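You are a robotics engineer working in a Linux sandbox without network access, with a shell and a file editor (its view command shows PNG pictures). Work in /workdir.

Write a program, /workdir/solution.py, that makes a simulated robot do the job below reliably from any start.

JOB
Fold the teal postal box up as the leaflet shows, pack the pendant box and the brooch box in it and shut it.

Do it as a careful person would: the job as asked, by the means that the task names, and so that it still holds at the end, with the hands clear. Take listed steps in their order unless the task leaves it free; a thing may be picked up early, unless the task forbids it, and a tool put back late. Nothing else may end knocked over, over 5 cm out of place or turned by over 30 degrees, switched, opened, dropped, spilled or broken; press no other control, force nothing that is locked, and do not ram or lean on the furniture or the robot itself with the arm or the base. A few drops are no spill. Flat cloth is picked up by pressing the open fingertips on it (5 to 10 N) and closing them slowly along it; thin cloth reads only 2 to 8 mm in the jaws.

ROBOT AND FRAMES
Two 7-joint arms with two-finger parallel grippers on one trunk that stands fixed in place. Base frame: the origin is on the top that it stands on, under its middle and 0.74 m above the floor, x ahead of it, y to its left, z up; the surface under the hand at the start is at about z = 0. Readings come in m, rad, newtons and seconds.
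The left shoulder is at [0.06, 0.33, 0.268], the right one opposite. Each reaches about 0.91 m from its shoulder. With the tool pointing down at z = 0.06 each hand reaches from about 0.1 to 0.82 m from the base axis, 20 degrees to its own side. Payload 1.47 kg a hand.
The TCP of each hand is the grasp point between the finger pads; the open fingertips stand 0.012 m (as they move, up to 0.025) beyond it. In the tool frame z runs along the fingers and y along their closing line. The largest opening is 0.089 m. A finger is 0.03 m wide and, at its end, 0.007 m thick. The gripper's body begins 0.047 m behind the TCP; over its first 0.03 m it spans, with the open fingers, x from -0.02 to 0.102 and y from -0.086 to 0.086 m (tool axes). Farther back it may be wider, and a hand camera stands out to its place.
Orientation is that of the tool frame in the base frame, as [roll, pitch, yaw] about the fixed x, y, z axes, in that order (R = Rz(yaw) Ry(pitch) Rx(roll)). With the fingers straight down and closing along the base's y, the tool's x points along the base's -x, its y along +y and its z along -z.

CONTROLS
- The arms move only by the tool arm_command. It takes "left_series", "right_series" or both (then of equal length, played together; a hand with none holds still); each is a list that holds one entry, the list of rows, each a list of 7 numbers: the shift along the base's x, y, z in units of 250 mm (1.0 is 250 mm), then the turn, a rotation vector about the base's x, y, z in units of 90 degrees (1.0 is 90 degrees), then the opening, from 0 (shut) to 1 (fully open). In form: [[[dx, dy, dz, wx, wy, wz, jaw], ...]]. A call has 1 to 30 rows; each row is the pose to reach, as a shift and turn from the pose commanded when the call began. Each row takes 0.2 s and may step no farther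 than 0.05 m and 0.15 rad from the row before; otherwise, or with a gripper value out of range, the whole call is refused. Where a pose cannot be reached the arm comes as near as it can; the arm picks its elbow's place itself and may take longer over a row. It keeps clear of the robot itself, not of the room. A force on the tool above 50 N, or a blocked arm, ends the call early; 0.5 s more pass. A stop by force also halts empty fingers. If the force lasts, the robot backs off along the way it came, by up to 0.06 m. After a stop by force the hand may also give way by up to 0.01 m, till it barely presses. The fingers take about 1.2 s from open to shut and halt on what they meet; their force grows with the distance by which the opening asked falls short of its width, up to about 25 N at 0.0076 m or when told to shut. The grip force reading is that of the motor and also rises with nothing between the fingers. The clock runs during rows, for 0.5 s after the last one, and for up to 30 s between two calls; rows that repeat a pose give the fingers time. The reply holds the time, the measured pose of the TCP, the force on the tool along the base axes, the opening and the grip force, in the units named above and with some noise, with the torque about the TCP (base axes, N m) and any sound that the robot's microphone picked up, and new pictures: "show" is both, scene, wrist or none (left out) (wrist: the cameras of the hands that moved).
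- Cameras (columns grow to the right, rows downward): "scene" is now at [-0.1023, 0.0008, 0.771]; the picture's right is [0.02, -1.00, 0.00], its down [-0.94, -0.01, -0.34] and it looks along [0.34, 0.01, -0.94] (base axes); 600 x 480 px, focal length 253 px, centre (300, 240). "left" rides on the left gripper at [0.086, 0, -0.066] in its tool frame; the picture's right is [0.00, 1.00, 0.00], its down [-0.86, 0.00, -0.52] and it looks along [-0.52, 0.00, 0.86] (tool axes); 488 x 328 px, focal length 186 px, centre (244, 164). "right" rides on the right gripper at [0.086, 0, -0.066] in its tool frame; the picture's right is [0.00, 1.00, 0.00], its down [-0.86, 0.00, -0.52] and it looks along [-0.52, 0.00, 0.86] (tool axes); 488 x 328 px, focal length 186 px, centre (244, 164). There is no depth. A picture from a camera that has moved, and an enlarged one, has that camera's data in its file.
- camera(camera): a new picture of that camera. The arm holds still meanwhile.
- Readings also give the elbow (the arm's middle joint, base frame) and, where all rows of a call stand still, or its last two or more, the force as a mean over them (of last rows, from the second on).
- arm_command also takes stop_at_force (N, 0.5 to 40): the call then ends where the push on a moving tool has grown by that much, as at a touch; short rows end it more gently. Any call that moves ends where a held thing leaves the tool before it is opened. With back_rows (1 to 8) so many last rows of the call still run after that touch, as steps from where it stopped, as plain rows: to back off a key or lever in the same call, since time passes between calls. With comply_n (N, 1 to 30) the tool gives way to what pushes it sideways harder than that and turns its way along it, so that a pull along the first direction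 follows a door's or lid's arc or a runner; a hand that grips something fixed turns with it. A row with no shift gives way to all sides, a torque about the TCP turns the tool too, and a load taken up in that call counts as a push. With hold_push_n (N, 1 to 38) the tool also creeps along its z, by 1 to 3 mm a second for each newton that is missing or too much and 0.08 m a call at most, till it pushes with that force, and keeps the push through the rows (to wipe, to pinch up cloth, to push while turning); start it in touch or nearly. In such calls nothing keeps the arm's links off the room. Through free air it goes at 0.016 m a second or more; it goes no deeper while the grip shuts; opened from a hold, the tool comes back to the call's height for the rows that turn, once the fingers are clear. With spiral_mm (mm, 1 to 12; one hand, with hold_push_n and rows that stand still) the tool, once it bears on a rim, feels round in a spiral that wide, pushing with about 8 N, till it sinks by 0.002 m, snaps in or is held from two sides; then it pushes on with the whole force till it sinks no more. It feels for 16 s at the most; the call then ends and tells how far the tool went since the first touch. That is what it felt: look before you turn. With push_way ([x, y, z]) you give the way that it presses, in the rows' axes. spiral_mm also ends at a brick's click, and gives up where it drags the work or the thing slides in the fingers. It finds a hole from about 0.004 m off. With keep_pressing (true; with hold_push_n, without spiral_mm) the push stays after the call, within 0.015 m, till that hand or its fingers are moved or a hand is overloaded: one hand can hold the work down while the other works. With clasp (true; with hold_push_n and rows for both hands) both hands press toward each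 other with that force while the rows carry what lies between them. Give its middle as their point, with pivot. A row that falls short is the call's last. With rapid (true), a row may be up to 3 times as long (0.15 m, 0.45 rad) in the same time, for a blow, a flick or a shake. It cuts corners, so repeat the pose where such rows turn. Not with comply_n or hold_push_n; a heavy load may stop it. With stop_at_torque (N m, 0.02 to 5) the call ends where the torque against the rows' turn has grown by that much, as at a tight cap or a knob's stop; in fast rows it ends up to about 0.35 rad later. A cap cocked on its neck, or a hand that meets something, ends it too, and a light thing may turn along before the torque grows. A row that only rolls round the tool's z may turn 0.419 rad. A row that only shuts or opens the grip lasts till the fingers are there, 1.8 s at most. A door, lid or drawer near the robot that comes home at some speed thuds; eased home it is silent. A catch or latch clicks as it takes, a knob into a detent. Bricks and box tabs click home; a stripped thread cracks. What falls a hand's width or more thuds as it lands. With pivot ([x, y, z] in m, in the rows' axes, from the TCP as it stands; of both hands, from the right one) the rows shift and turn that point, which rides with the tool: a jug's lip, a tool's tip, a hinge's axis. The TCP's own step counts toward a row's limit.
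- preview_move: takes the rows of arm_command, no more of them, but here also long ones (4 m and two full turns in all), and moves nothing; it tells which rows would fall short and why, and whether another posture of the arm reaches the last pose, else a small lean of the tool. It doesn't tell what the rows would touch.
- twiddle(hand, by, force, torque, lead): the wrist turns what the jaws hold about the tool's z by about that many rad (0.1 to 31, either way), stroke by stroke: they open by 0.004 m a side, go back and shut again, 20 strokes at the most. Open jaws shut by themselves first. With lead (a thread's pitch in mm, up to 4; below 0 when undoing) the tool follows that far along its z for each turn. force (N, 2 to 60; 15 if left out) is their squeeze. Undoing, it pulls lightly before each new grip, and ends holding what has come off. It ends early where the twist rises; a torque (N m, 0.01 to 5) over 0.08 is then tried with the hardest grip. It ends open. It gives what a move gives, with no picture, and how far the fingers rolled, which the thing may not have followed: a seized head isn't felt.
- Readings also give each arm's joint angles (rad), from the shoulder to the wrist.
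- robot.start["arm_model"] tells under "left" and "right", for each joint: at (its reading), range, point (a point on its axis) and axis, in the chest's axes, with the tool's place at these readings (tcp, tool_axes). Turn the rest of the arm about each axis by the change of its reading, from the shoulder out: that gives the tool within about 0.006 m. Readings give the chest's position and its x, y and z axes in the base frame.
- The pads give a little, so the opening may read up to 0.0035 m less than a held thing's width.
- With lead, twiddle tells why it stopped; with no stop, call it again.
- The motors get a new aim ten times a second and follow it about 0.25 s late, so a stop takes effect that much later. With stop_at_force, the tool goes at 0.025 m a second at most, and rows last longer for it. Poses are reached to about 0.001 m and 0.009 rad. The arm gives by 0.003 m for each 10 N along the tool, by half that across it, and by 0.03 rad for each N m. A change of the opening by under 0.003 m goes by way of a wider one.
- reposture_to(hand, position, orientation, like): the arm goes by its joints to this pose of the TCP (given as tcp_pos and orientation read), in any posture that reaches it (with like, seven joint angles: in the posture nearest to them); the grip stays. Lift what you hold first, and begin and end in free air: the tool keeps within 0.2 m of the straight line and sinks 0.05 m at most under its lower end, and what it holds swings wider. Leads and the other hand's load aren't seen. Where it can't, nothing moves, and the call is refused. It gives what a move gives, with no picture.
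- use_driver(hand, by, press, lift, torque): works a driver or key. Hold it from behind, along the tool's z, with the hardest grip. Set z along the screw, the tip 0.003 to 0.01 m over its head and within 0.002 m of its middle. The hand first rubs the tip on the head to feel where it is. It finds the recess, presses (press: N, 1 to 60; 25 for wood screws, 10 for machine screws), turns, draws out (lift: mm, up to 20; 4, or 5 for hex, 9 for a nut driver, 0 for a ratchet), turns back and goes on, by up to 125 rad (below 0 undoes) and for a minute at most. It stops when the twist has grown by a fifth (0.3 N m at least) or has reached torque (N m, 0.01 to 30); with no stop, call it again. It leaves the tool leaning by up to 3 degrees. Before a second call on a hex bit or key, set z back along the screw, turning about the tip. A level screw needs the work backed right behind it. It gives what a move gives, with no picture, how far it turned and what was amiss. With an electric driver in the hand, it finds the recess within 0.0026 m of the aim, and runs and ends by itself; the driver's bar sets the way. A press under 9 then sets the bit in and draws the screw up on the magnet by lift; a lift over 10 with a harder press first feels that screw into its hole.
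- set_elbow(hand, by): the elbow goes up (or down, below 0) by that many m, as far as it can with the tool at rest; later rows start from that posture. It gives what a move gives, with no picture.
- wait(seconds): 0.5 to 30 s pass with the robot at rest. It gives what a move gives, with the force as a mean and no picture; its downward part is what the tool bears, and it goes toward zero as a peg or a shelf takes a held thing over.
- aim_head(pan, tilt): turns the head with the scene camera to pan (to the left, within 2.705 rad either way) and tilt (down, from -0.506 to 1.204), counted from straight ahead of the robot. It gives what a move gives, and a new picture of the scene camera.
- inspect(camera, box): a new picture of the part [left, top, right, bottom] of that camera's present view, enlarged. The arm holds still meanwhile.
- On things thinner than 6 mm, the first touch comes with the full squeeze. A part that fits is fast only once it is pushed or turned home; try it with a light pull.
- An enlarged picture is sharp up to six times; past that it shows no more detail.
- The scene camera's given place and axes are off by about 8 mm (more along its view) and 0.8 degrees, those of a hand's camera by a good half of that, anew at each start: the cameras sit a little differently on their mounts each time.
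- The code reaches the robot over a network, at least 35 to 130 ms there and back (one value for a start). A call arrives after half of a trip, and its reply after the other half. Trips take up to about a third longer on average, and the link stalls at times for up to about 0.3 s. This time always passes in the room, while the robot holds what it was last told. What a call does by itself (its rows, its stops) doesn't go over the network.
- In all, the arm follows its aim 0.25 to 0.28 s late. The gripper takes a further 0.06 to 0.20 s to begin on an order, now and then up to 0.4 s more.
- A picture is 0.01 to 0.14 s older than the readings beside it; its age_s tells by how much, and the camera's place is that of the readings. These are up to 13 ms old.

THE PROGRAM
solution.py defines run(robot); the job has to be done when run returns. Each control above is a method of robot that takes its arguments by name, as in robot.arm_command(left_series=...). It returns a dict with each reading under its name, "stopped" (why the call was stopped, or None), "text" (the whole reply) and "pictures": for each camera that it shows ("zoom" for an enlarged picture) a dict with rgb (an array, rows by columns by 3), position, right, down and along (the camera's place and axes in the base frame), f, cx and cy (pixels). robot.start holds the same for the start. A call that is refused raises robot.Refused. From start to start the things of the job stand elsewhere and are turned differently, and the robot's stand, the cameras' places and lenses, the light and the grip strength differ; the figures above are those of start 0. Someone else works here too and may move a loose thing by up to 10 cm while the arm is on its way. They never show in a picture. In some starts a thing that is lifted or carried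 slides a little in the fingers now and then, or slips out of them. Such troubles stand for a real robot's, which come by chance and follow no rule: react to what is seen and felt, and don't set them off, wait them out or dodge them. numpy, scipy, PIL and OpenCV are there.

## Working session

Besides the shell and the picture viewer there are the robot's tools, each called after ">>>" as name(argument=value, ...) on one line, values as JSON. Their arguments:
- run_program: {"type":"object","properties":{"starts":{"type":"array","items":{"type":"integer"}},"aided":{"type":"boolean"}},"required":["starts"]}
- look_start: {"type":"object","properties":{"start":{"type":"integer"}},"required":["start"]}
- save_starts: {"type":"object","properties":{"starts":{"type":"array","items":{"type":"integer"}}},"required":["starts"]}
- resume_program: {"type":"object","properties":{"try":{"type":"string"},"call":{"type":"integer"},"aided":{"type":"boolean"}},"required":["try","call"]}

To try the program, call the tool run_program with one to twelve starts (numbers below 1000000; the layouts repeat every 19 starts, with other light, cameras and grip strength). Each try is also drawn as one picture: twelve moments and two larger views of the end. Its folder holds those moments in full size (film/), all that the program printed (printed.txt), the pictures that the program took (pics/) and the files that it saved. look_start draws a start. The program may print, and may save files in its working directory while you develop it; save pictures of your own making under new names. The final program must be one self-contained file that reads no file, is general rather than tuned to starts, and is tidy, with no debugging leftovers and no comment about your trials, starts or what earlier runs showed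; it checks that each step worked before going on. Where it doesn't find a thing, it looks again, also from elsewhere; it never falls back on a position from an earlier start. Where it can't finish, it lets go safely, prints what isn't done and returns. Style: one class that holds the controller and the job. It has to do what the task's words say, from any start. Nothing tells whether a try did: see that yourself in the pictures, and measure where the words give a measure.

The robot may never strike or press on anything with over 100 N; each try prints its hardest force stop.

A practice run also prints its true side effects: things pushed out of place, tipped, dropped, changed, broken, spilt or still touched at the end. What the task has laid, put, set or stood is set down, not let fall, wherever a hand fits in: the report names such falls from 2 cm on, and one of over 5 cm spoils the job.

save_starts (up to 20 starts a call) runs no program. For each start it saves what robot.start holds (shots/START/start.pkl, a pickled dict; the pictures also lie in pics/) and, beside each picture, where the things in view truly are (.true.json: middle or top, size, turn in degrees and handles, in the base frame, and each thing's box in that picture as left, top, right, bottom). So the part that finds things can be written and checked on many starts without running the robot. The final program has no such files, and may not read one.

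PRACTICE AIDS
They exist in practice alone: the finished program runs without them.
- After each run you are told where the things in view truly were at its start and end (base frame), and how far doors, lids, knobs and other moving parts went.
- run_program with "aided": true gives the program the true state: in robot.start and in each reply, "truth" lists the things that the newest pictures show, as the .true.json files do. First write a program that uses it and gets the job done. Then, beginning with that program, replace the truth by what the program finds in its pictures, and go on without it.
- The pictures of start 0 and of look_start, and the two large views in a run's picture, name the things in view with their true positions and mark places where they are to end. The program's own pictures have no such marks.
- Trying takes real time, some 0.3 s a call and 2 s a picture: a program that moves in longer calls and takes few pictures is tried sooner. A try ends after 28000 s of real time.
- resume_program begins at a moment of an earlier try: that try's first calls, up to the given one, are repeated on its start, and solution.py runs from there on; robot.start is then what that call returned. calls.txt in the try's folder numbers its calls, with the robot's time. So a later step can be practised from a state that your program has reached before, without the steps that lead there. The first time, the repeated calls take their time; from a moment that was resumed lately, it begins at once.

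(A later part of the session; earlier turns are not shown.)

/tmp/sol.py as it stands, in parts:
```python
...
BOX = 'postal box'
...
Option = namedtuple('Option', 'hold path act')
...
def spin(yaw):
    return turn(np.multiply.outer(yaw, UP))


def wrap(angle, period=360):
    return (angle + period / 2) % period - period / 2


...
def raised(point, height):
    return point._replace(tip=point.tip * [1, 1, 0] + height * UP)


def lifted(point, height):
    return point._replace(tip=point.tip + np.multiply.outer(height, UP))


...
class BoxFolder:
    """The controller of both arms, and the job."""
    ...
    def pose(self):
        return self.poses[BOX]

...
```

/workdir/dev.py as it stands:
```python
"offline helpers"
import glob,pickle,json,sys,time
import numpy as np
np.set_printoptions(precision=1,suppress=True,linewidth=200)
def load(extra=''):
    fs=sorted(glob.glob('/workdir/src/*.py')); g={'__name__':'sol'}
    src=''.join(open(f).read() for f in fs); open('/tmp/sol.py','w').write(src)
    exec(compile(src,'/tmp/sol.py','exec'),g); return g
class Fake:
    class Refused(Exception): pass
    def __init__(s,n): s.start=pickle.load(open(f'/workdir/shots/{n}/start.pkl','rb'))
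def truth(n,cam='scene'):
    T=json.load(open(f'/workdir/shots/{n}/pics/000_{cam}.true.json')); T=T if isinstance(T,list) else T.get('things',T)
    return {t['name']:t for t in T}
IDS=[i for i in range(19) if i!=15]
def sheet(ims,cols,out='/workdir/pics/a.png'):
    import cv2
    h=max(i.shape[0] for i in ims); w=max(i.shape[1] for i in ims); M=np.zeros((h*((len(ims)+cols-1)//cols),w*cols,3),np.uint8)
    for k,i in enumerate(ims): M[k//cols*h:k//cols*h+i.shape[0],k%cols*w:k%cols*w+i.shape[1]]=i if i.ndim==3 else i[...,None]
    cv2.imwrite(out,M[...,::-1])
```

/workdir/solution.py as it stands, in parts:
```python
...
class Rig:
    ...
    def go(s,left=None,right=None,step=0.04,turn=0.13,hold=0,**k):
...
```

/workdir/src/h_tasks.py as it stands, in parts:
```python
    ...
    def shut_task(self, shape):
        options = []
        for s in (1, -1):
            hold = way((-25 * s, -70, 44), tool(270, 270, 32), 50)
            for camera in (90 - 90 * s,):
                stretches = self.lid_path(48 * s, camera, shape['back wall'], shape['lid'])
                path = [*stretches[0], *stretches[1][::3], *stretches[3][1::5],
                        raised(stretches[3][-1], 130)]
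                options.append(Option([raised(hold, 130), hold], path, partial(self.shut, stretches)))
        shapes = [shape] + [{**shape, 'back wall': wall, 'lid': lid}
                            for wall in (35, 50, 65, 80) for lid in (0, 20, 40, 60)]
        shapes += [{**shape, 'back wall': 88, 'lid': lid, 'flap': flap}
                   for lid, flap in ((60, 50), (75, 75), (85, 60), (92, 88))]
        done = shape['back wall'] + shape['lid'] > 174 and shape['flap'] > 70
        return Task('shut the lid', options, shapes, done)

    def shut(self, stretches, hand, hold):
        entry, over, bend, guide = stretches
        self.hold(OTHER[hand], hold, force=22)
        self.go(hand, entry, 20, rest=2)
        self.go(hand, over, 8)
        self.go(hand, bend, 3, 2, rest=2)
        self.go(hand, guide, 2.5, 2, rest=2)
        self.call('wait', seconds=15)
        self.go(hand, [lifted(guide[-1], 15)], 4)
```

```bash
cd /workdir; cat > src/z_dev.py <<'E'


SHORT = {'left side': 'ls', 'right side': 'rs', 'left front ear': 'lfe', 'right front ear': 'rfe', 'left back ear': 'lbe',
         'right back ear': 'rbe', 'front wall': 'fw', 'wall top': 'wt', 'inner wall': 'iw', 'back wall': 'bw', 'lid': 'lid',
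         'left wing': 'lw', 'right wing': 'rw', 'flap': 'fl'}
_call = BoxFolder.call
def call(self, control, **arguments):
    reply = _call(self, control, **arguments)
    self.count = getattr(self, 'count', 0) + 1
    if not hasattr(self, 'truth'): self.truth = {}
    if control not in ('camera', 'aim_head'): self.truth = {}
    for t in reply.get('truth') or []:
        if control in ('camera', 'aim_head'):
            self.truth[t['name'].replace('teal postal box', '').strip().replace('lid ', '') or BOX] = t
    if reply.get('stopped'): print('   STOP', self.count, reply['stopped'][:90], self.reading['left_force'], self.reading['right_force'])
    for line in reply['text'].split('\n'):
        if 'heard' in line or 'sound' in line or 'fell short' in line: print('   !', self.count, line[:120])
    return reply
def dev(self, pose, folds):
    T = getattr(self, 'truth', {}); out = f'[{self.count}]'
    if BOX in T:
        yaw = T[BOX]['yaw']; flat = not T[BOX].get('tilt')
        cs = [np.array(T[k]['pivot'][:2]) * 1000 - spin(yaw)[:2, :2] @ m for k, m in
              (('back wall', (0, 64)), ('front wall', (0, -64)), ('left side', (-86.5, 0)), ('right side', (86.5, 0))) if k in T and (flat or k == 'back wall')]
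        if flat: cs.append(np.array(T[BOX]['centre'][:2]) * 1000)
        if cs: out += ' err ' + ' '.join(f'{x:.1f}' for x in np.r_[(pose[:2] - np.mean(cs, 0)) @ spin(yaw)[:2, :2], wrap(pose[2] - yaw)])
    last = self.__dict__.setdefault('last', {})
    for k, a in {**self.folds, **folds}.items():
        t = T.get(k, {}).get('now', np.nan)
        if k in SHORT and (abs(a - last.get(k, 0)) > 4 or abs(a - t) > 4):
            out += f' {SHORT[k]}={a:.0f}' + (f'({t:.0f})' if abs(a - t) > 1.5 else '' if t == t else '?'); last[k] = a
    return out + (' reared' if self.folds['reared'] else '')
def dev_item(self, item):
    t = getattr(self, 'truth', {}).get(item)
    return '' if not t else np.r_[self.poses[item][:2] - np.array(t['centre'][:2]) * 1000, wrap(self.poses[item][2] - t['yaw'], 90)].round(1)
BoxFolder.call, BoxFolder.dev, BoxFolder.dev_item = call, dev, dev_item
np.set_printoptions(precision=1, suppress=True, linewidth=200)
E
cat > mk2.sh <<'E'
cat src/*.py > solution.py
E
python - <<'E'
p='/workdir/src/h_tasks.py'; s=open(p).read()
s=s.replace("""                        raised(stretches[3][-1], 130)]
                options.append(Option([raised(hold, 130), hold], path, partial(self.shut, stretches)))""","""                        stretches[3][-1]._replace(tip=np.array([110 * s, -50, 110]))]
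                options.append(Option([raised(hold, 130), hold], path,
                                      partial(self.shut, stretches, path[-1])))""")
s=s.replace("def shut(self, stretches, hand, hold):","def shut(self, stretches, away, hand, hold):")
s=s.replace("""        self.go(hand, [lifted(guide[-1], 15)], 4)
""","""        self.go(hand, [lifted(guide[-1], 15)], 4)
        self.go(hand, [away])
""")
open(p,'w').write(s)
E
sed -i "s/fs=sorted(glob.glob('\/workdir\/src\/\*.py'))/fs=sorted(glob.glob('\/workdir\/src\/[a-y]*.py'))/" dev.py; sh mk2.sh; wc -l solution.py; python -c "import solution"
```

```text
1740 solution.py
```

>>> run_program(starts=[18], aided=true)

```text
start 18: the program crashed; ended at 635 s after 418 calls; force stops 2, the hardest at 52 N; side effects: none; picture: runs/055_start18/film.png
truly, at the start (base frame, m): teal postal box middle [0.188, -0.045, 0.002], turned 101.0 degrees; pendant box middle [0.24, -0.261, 0.009], turned -153.0 degrees; teal postal box inside top [0.186, -0.045, 0.003], turned 101.0 degrees; brooch box middle [0.301, 0.28, 0.009], turned 22.0 degrees; teal postal box left front ear middle [0.297, -0.135, 0.002], turned to -0.0 degrees (shut 90.0, open 0.0); teal postal box inner wall middle [0.324, -0.018, 0.002], turned to -0.0 degrees (shut 90.0, open 0.0); teal postal box right front ear middle [0.255, 0.079, 0.002], turned to -0.0 degrees (shut 90.0, open 0.0); teal postal box wall top middle [0.299, -0.023, 0.002], turned to -0.0 degrees (shut 90.0, open 0.0); teal postal box front wall middle [0.273, -0.028, 0.002], turned to -0.0 degrees (shut 90.0, open 0.0); teal postal box left side middle [0.209, -0.152, 0.002], turned to 0.0 degrees (shut 90.0, open 0.0); teal postal box right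 side middle [0.167, 0.062, 0.002], turned to 0.0 degrees (shut 90.0, open 0.0); teal postal box left back ear middle [0.125, -0.169, 0.002], turned to 0.0 degrees (shut 90.0, open 0.0); teal postal box back wall middle [0.103, -0.062, 0.002], turned to -0.0 degrees (shut 90.0, open 0.0); teal postal box right back ear middle [0.082, 0.045, 0.002], turned to 0.0 degrees (shut 90.0, open 0.0)
truly, at the end (base frame, m): teal postal box middle [0.291, -0.189, 0.002], turned 12.0 degrees; pendant box middle [0.251, 0.501, 0.009], turned -180.0 degrees; teal postal box inside top [0.29, -0.187, 0.003], turned 12.0 degrees; brooch box middle [0.3, 0.4, 0.009], turned 0.0 degrees; teal postal box lid flap middle [0.244, 0.025, 0.095], turned to 0.1 degrees (shut 90.0, open 0.0); teal postal box left lid wing middle [0.161, -0.059, 0.057], turned to 0.7 degrees (shut 90.0, open 0.0); teal postal box lid middle [0.258, -0.04, 0.056], turned to -0.2 degrees (shut 90.0, open 0.0); teal postal box left back ear middle [0.217, -0.142, 0.025], turned to 87.4 degrees (shut 90.0, open 0.0); postal box leaflet middle [-0.189, -0.041, 0.133], turned 98.0 degrees
truly, parts that move: teal postal box left front ear turns from 90 (shut) to 0 (open) degrees: -0 at the start, -8.9 to 142.3 on the way, 89.6 at the end; teal postal box inner wall turns from 90 (shut) to 0 (open) degrees: -0 at the start, -0 to 108.2 on the way, 97.6 at the end; teal postal box right front ear turns from 90 (shut) to 0 (open) degrees: -0 at the start, -9.8 to 141.3 on the way, 89.6 at the end; teal postal box wall top turns from 90 (shut) to 0 (open) degrees: -0 at the start, -0 to 98.6 on the way, 81.4 at the end; teal postal box front wall turns from 90 (shut) to 0 (open) degrees: -0 at the start, -0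 to 90.6 on the way, 89.4 at the end; teal postal box left side turns from 90 (shut) to 0 (open) degrees: 0 at the start, 0 to 138.7 on the way, 88.7 at the end; teal postal box right side turns from 90 (shut) to 0 (open) degrees: 0 at the start, 0 to 139.1 on the way, 88.7 at the end; teal postal box left back ear turns from 90 (shut) to 0 (open) degrees: 0 at the start, -8.9 to 167.9 on the way, 87.4 at the end
9 stopped in row 3 (right hand): the held thing left the tool; the commanded pose is now the [0.5, -0.1, -0.1] [2.5, 1.8, 2.1]
   look [ 288.2 -188.5   12.3] q0.77 [263] err -0.1 -0.5 0.3 ls=76 lbe=90
fold the right back ear with the left hand
   look [ 287.4 -188.5   12.2] q0.82 [275] err -0.8 -0.3 0.2
   STOP 286 stopped in row 3 (right hand): the held thing left the tool; the commanded pose is now the [-0.9, -0.1, -0.1] [0.3, 0.1, -0.8]
   look [ 287.5 -188.4   12.2] q0.82 [290] err -1.1 -0.6 0.2 rs=78 rbe=88
curl the front wall with the right hand
   look [ 288.5 -188.5   12.2] q0.81 [299] err -0.1 -0.9 0.2 rfe=81(77)
   STOP 318 stopped in row 3 (left hand): the held thing left the tool; the commanded pose is now the  [-0.1, -0.1, 2.0] [-0.1, -0.5, 0.2]
   look [ 287.8 -185.8   12.3] q0.71 [322] err -0.2 -0.6 -0.7 fw=20(18) wt=47 ls=82 rs=83
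lock the front wall with the right hand
   look [ 287.8 -185.9   12.5] q0.73 [327] err -0.2 -0.7 -0.5
   look [ 289.  -188.1   12.4] q0.84 [332] err -0.2 -0.9 -0.6
   STOP 336 stopped in row 3 (left hand): the held thing left the tool; the commanded pose is now the  [0.3, -0.1, 0.0] [0.0, -0.3, 0.3]
   ! 343 heard: click, click
   look [ 290.2 -188.5   12.3] q0.81 [349] err -0.2 -0.8 0.3 fw=91(89) wt=87(81) iw=95(98) ls=89 lfe=90 rs=91(89) rfe=90
fold the back wall with the right hand
   look [ 289.9 -186.9   12.2] q0.82 [355] err -0.2 0.7 0.2 wt=88(81) rbe=92(88)
   STOP 372 stopped in row 10 (right hand): the held thing left the tool; the commanded pose is now th [-1.7, 7.6, 34.1] [0.0, -0.3, -0.8]
   STOP 378 stopped in row 3 (left hand): the held thing left the tool; the commanded pose is now the  [-0.7, -1.3, 0.9] [0.2, -0.7, 0.3]
   look [ 272.9 -191.2    9.5] q0.04 [382] err -17.8 1.9 -2.5 wt=87(81) bw=54(31) reared
  setback: the postal box is not to be seen
Traceback (most recent call last):
  File "solution.py", line 1703, in run
    BoxFolder(robot).run()
    ~~~~~~~~~~~~~~~~~~~~^^
  File "solution.py", line 1694, in run
    self.work_through(stages)
    ~~~~~~~~~~~~~~~~~^^^^^^^^
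  File "solution.py", line 1676, in work_through
    (room,), (plan,) = self.rate(task, self.pose[None], 20)
                                       ~~~~~~~~~^^^^^^
TypeError: 'NoneType' object is not subscriptable
```

```bash
cd /workdir; grep -v "held thing" runs/055_start18/printed.txt | cut -c1-200 | head -50; grep -n -E "^ *3(7|8)[0-9]" runs/055_start18/calls.txt | cut -c1-100 | head -14; ls runs/055_start18/pics | tail -42 | head -8
```

```text
   calibrate 8 [188.1 -45.5 101. ] q0.88 {'scene': array([ 0.6, -0.3, -0.2,  1.2,  3.6,  9.5]), 'left': array([-0.1, -0.2,  0.2,  1.3, -0.3, -3.4]), 'right': array([ 0.1, -0. , -0. ,  2.9, -0.1, -3. ]
   item [ 240.2 -260.6   26.7] q0.73 [ 0.2  0.4 -0.3]
   item [ 239.7 -260.6   27.2] q0.75 [-0.3  0.4  0.2]
   item [251.5 502.2   0.5] q0.26 [0.5 1.2 0.5]
   item [320.6 291.7  20. ] q0.17 [22.6  5.7  0. ]
   item [298.8 283.7  20.1] q0.89 [ 0.8 -2.3  0.1]
   item [300.3 398.2  -0.4] q0.94 [ 0.3 -1.8 -0.4]
fold the left side with the right hand
   look [188.8 -45.1 100.9] q0.75 [109] err -0.1 -0.8 -0.1
   look [188.2 -43.8 101.2] q0.76 [132] err 0.1 -0.6 0.2 ls=82
fold the right side with the left hand
   look [188.  -44.  101.3] q0.51 [136] err -0.1 -0.4 0.3
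   look [186.6 -45.9 101.2] q0.60 [161] err -2.2 -0.2 0.2 rs=80(82)
fold the left front ear with the right hand
   look [184.8 -42.6 101.2] q0.76 [165] err 1.4 1.0 0.2 rs=87(82)
   look [184.6 -36.9 102.5] q0.62 [180] err 1.0 0.2 -0.5 lfe=76(74) rs=83(79)
fold the right front ear with the left hand
   look [185.8 -39.2 102.1] q0.68 [184] err -1.5 -0.5 -0.9 rs=77(79)
   STOP 187 stopped in row 4 (right hand): the force on the tool passed its limit at 51 N (the reading [0.7, -0.4, 0.2] [1.9, -1.6, 4.6]
   look [186.3 -38.4 102.4] q0.73 [194] err -1.4 -0.8 -0.6
  setback: the right hand was stopped: stopped in row 4 (right hand): the force on the tool passed its limit at 51 N (the readings are from after the stop); the commanded pose is now the measured one
fold the right front ear with the left hand
   look [186.1 -38.3 102.4] q0.70 [198] err -1.3 -0.6 -0.6
   STOP 201 stopped in row 4 (right hand): the force on the tool passed its limit at 52 N (the reading [-0.4, 0.2, -0.4] [-0.3, -3.1, 6.3]
   look [187.  -37.9 102.5] q0.70 [208] err -0.8 -0.6 -0.5
  setback: the right hand was stopped: stopped in row 4 (right hand): the force on the tool passed its limit at 52 N (the readings are from after the stop); the commanded pose is now the measured one
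fold the right front ear with the left hand
   look [187.  -38.  102.5] q0.70 [212] err -1.0 -0.6 -0.5
   look [187.2 -37.6 102.4] q0.71 [227] err -0.6 -0.7 -0.6 rfe=79(77)
   shift from [187. -38. 102.] to [ 287. -188.   12.]
   look [185.5 -37.  102.3] q0.72 [232] err 0.4 0.9 -0.7 rs=82(80)
   look [ 286.7 -188.    12.5] q0.77 [240] err -0.2 0.5 -0.5
fold the left back ear with the left hand
   look [ 287.4 -189.    12.4] q0.77 [248] err 0.3 -0.7 -0.6
   look [ 288.2 -188.5   12.3] q0.77 [263] err -0.1 -0.5 0.3 ls=76 lbe=90
fold the right back ear with the left hand
   look [ 287.4 -188.5   12.2] q0.82 [275] err -0.8 -0.3 0.2
   look [ 287.5 -188.4   12.2] q0.82 [290] err -1.1 -0.6 0.2 rs=78 rbe=88
curl the front wall with the right hand
   look [ 288.5 -188.5   12.2] q0.81 [299] err -0.1 -0.9 0.2 rfe=81(77)
   look [ 287.8 -185.8   12.3] q0.71 [322] err -0.2 -0.6 -0.7 fw=20(18) wt=47 ls=82 rs=83
lock the front wall with the right hand
   look [ 287.8 -185.9   12.5] q0.73 [327] err -0.2 -0.7 -0.5
   look [ 289.  -188.1   12.4] q0.84 [332] err -0.2 -0.9 -0.6
   ! 343 heard: click, click
   look [ 290.2 -188.5   12.3] q0.81 [349] err -0.2 -0.8 0.3 fw=91(89) wt=87(81) iw=95(98) ls=89 lfe=90 rs=91(89) rfe=90
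fold the back wall with the right hand
   look [ 289.9 -186.9   12.2] q0.82 [355] err -0.2 0.7 0.2 wt=88(81) rbe=92(88)
   look [ 272.9 -191.2    9.5] q0.04 [382] err -17.8 1.9 -2.5 wt=87(81) bw=54(31) reared
  setback: the postal box is not to be seen
370:370 559.4 s arm_command
371:371 561.0 s wait
372:372 563.5 s arm_command
373:373 564.7 s wait
374:374 565.9 s arm_command
375:375 567.1 s arm_command
376:376 568.9 s arm_command
377:377 570.6 s arm_command
378:378 571.7 s arm_command
379:379 572.8 s wait
380:380 575.5 s arm_command
381:381 575.6 s camera
382:382 575.8 s camera
383:383 576.2 s camera
426_left.json
426_left.png
427_right.json
427_right.png
431_scene.json
431_scene.png
432_left.json
432_left.png
```

View /workdir/runs/055_start18/film.png

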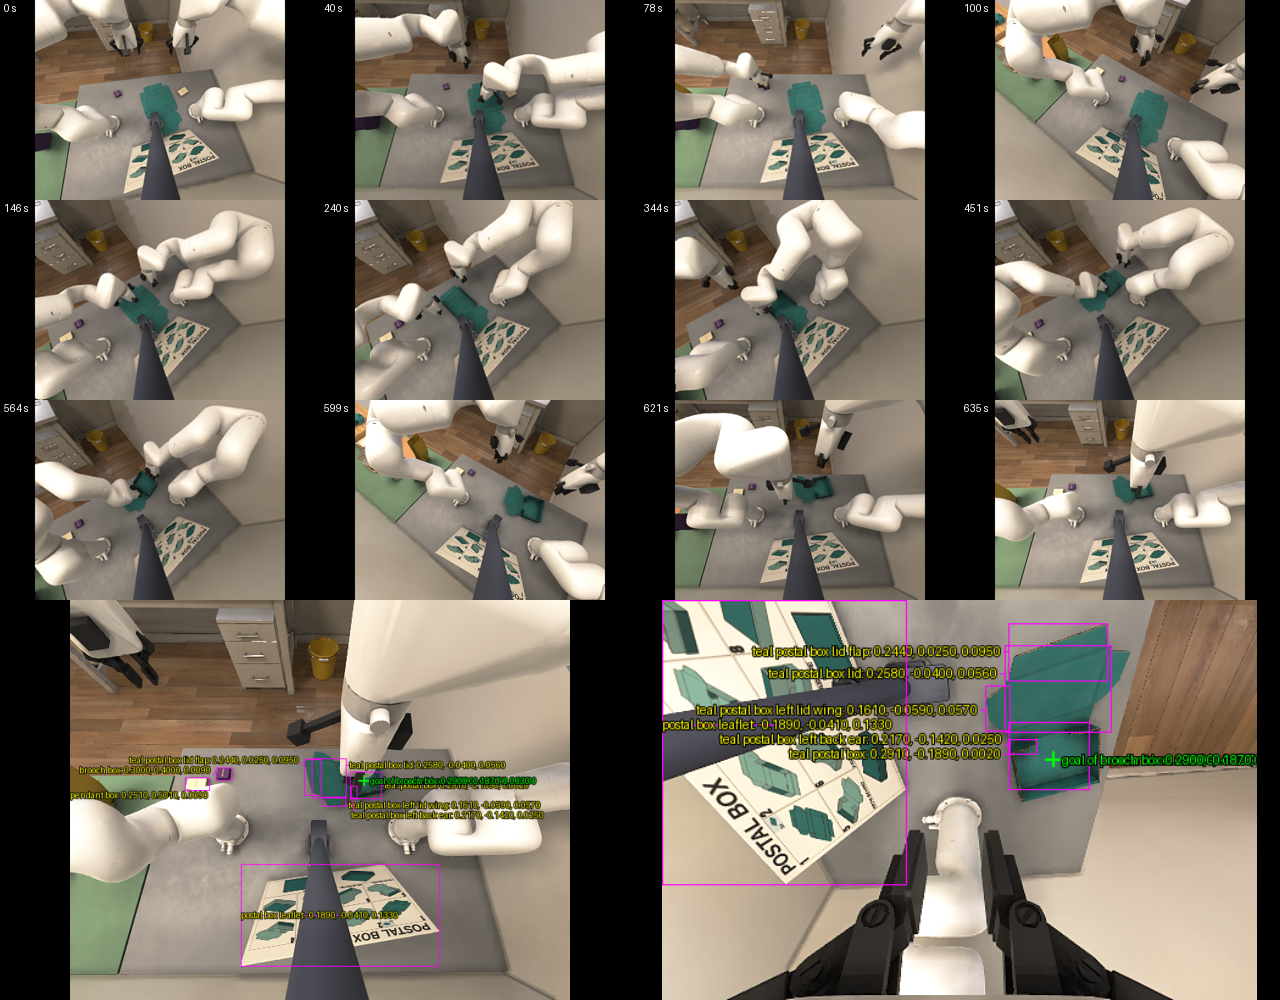

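```bash
cd /workdir; sed -n 180,204p runs/055_start18/calls.txt | tr '\n' ';'; ls runs/055_start18/pics | grep -E "^(18|19|20)[0-9].*png"; python - <<'E'
from dev import *; import cv2,glob
fs=[f for f in sorted(glob.glob('runs/055_start18/pics/*.png')) if 180<int(f.split('/')[-1][:3])<200]
sheet([cv2.imread(f)[...,::-1] for f in fs[:4]],2)
for f in fs: print(f,json.load(open(f[:-3]+'json')))
E
```

```text
180 265.5 s camera;181 268.5 s reposture_to;182 269.6 s reposture_to;183 269.7 s camera;184 269.9 s camera;185 271.4 s arm_command;186 272.4 s arm_command;187 274.0 s arm_command;188 275.2 s wait;189 276.5 s arm_command;190 277.5 s arm_command;191 278.7 s arm_command;192 280.3 s arm_command;193 280.3 s camera;194 280.5 s camera;195 282.1 s reposture_to;196 282.9 s reposture_to;197 283.0 s camera;198 283.3 s camera;199 284.9 s arm_command;200 285.8 s arm_command;201 287.3 s arm_command;202 288.5 s wait;203 289.7 s arm_command;204 290.7 s arm_command;186_left.png
187_right.png
191_right.png
192_left.png
207_right.png
208_left.png
runs/055_start18/pics/186_left.png {'position': [0.1718, 0.1805, 0.1898], 'right': [0.9804, 0.197, 0.0002], 'down': [0.1685, -0.8393, 0.5169], 'along': [0.102, -0.5067, -0.856], 'f': 186.2, 'cx': 244.0, 'cy': 164.0, 'age_s': 0.027}
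runs/055_start18/pics/187_right.png {'position': [0.234, -0.1443, 0.1659], 'right': [-0.981, -0.1938, -0.0002], 'down': [-0.1412, 0.7142, 0.6856], 'along': [-0.1328, 0.6725, -0.728], 'f': 186.2, 'cx': 244.0, 'cy': 164.0, 'age_s': 0.025}
runs/055_start18/pics/191_right.png {'position': [0.3246, -0.2368, 0.1898], 'right': [-0.9806, -0.1961, -0.0015], 'down': [-0.1683, 0.8378, 0.5195], 'along': [-0.1006, 0.5097, -0.8545], 'f': 186.2, 'cx': 244.0, 'cy': 164.0, 'age_s': 0.014}
runs/055_start18/pics/192_left.png {'position': [0.2603, 0.024, 0.1894], 'right': [0.1943, -0.9809, -0.0015], 'down': [-0.8405, -0.1673, 0.5154], 'along': [-0.5059, -0.0989, -0.857], 'f': 186.2, 'cx': 244.0, 'cy': 164.0, 'age_s': 0.046}
```

View /workdir/pics/a.png

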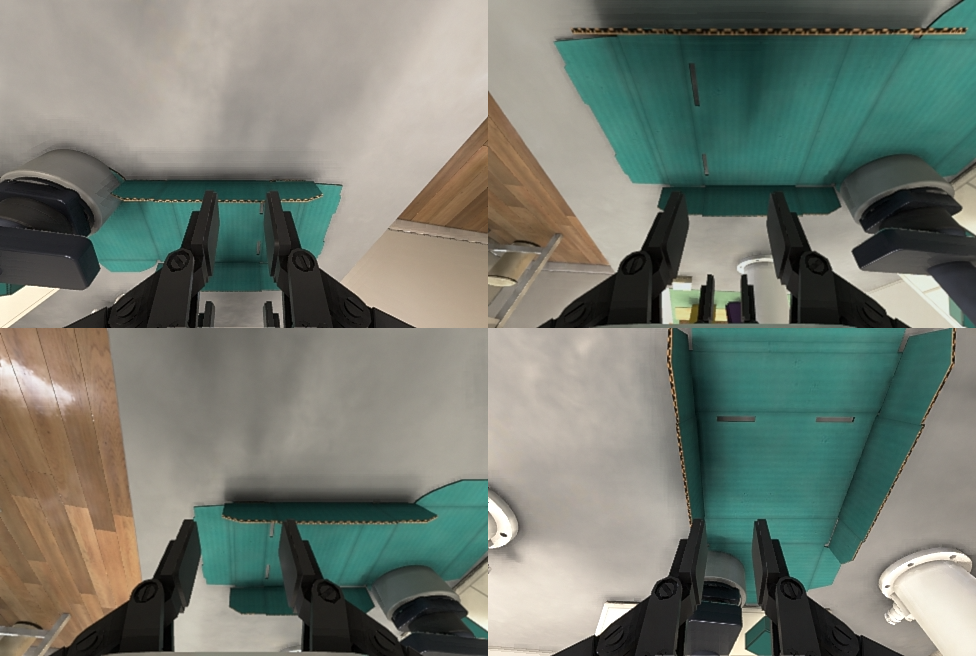

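```bash
cd /workdir; wc -l src/*.py
```

```text
  225 src/a_head.py
   36 src/b_class.py
  163 src/c_arms.py
   36 src/d_shape.py
  274 src/e_vision.py
  165 src/f_motion.py
  121 src/g_plan.py
  369 src/h_tasks.py
  314 src/i_job.py
   37 src/z_dev.py
 1740 total
```

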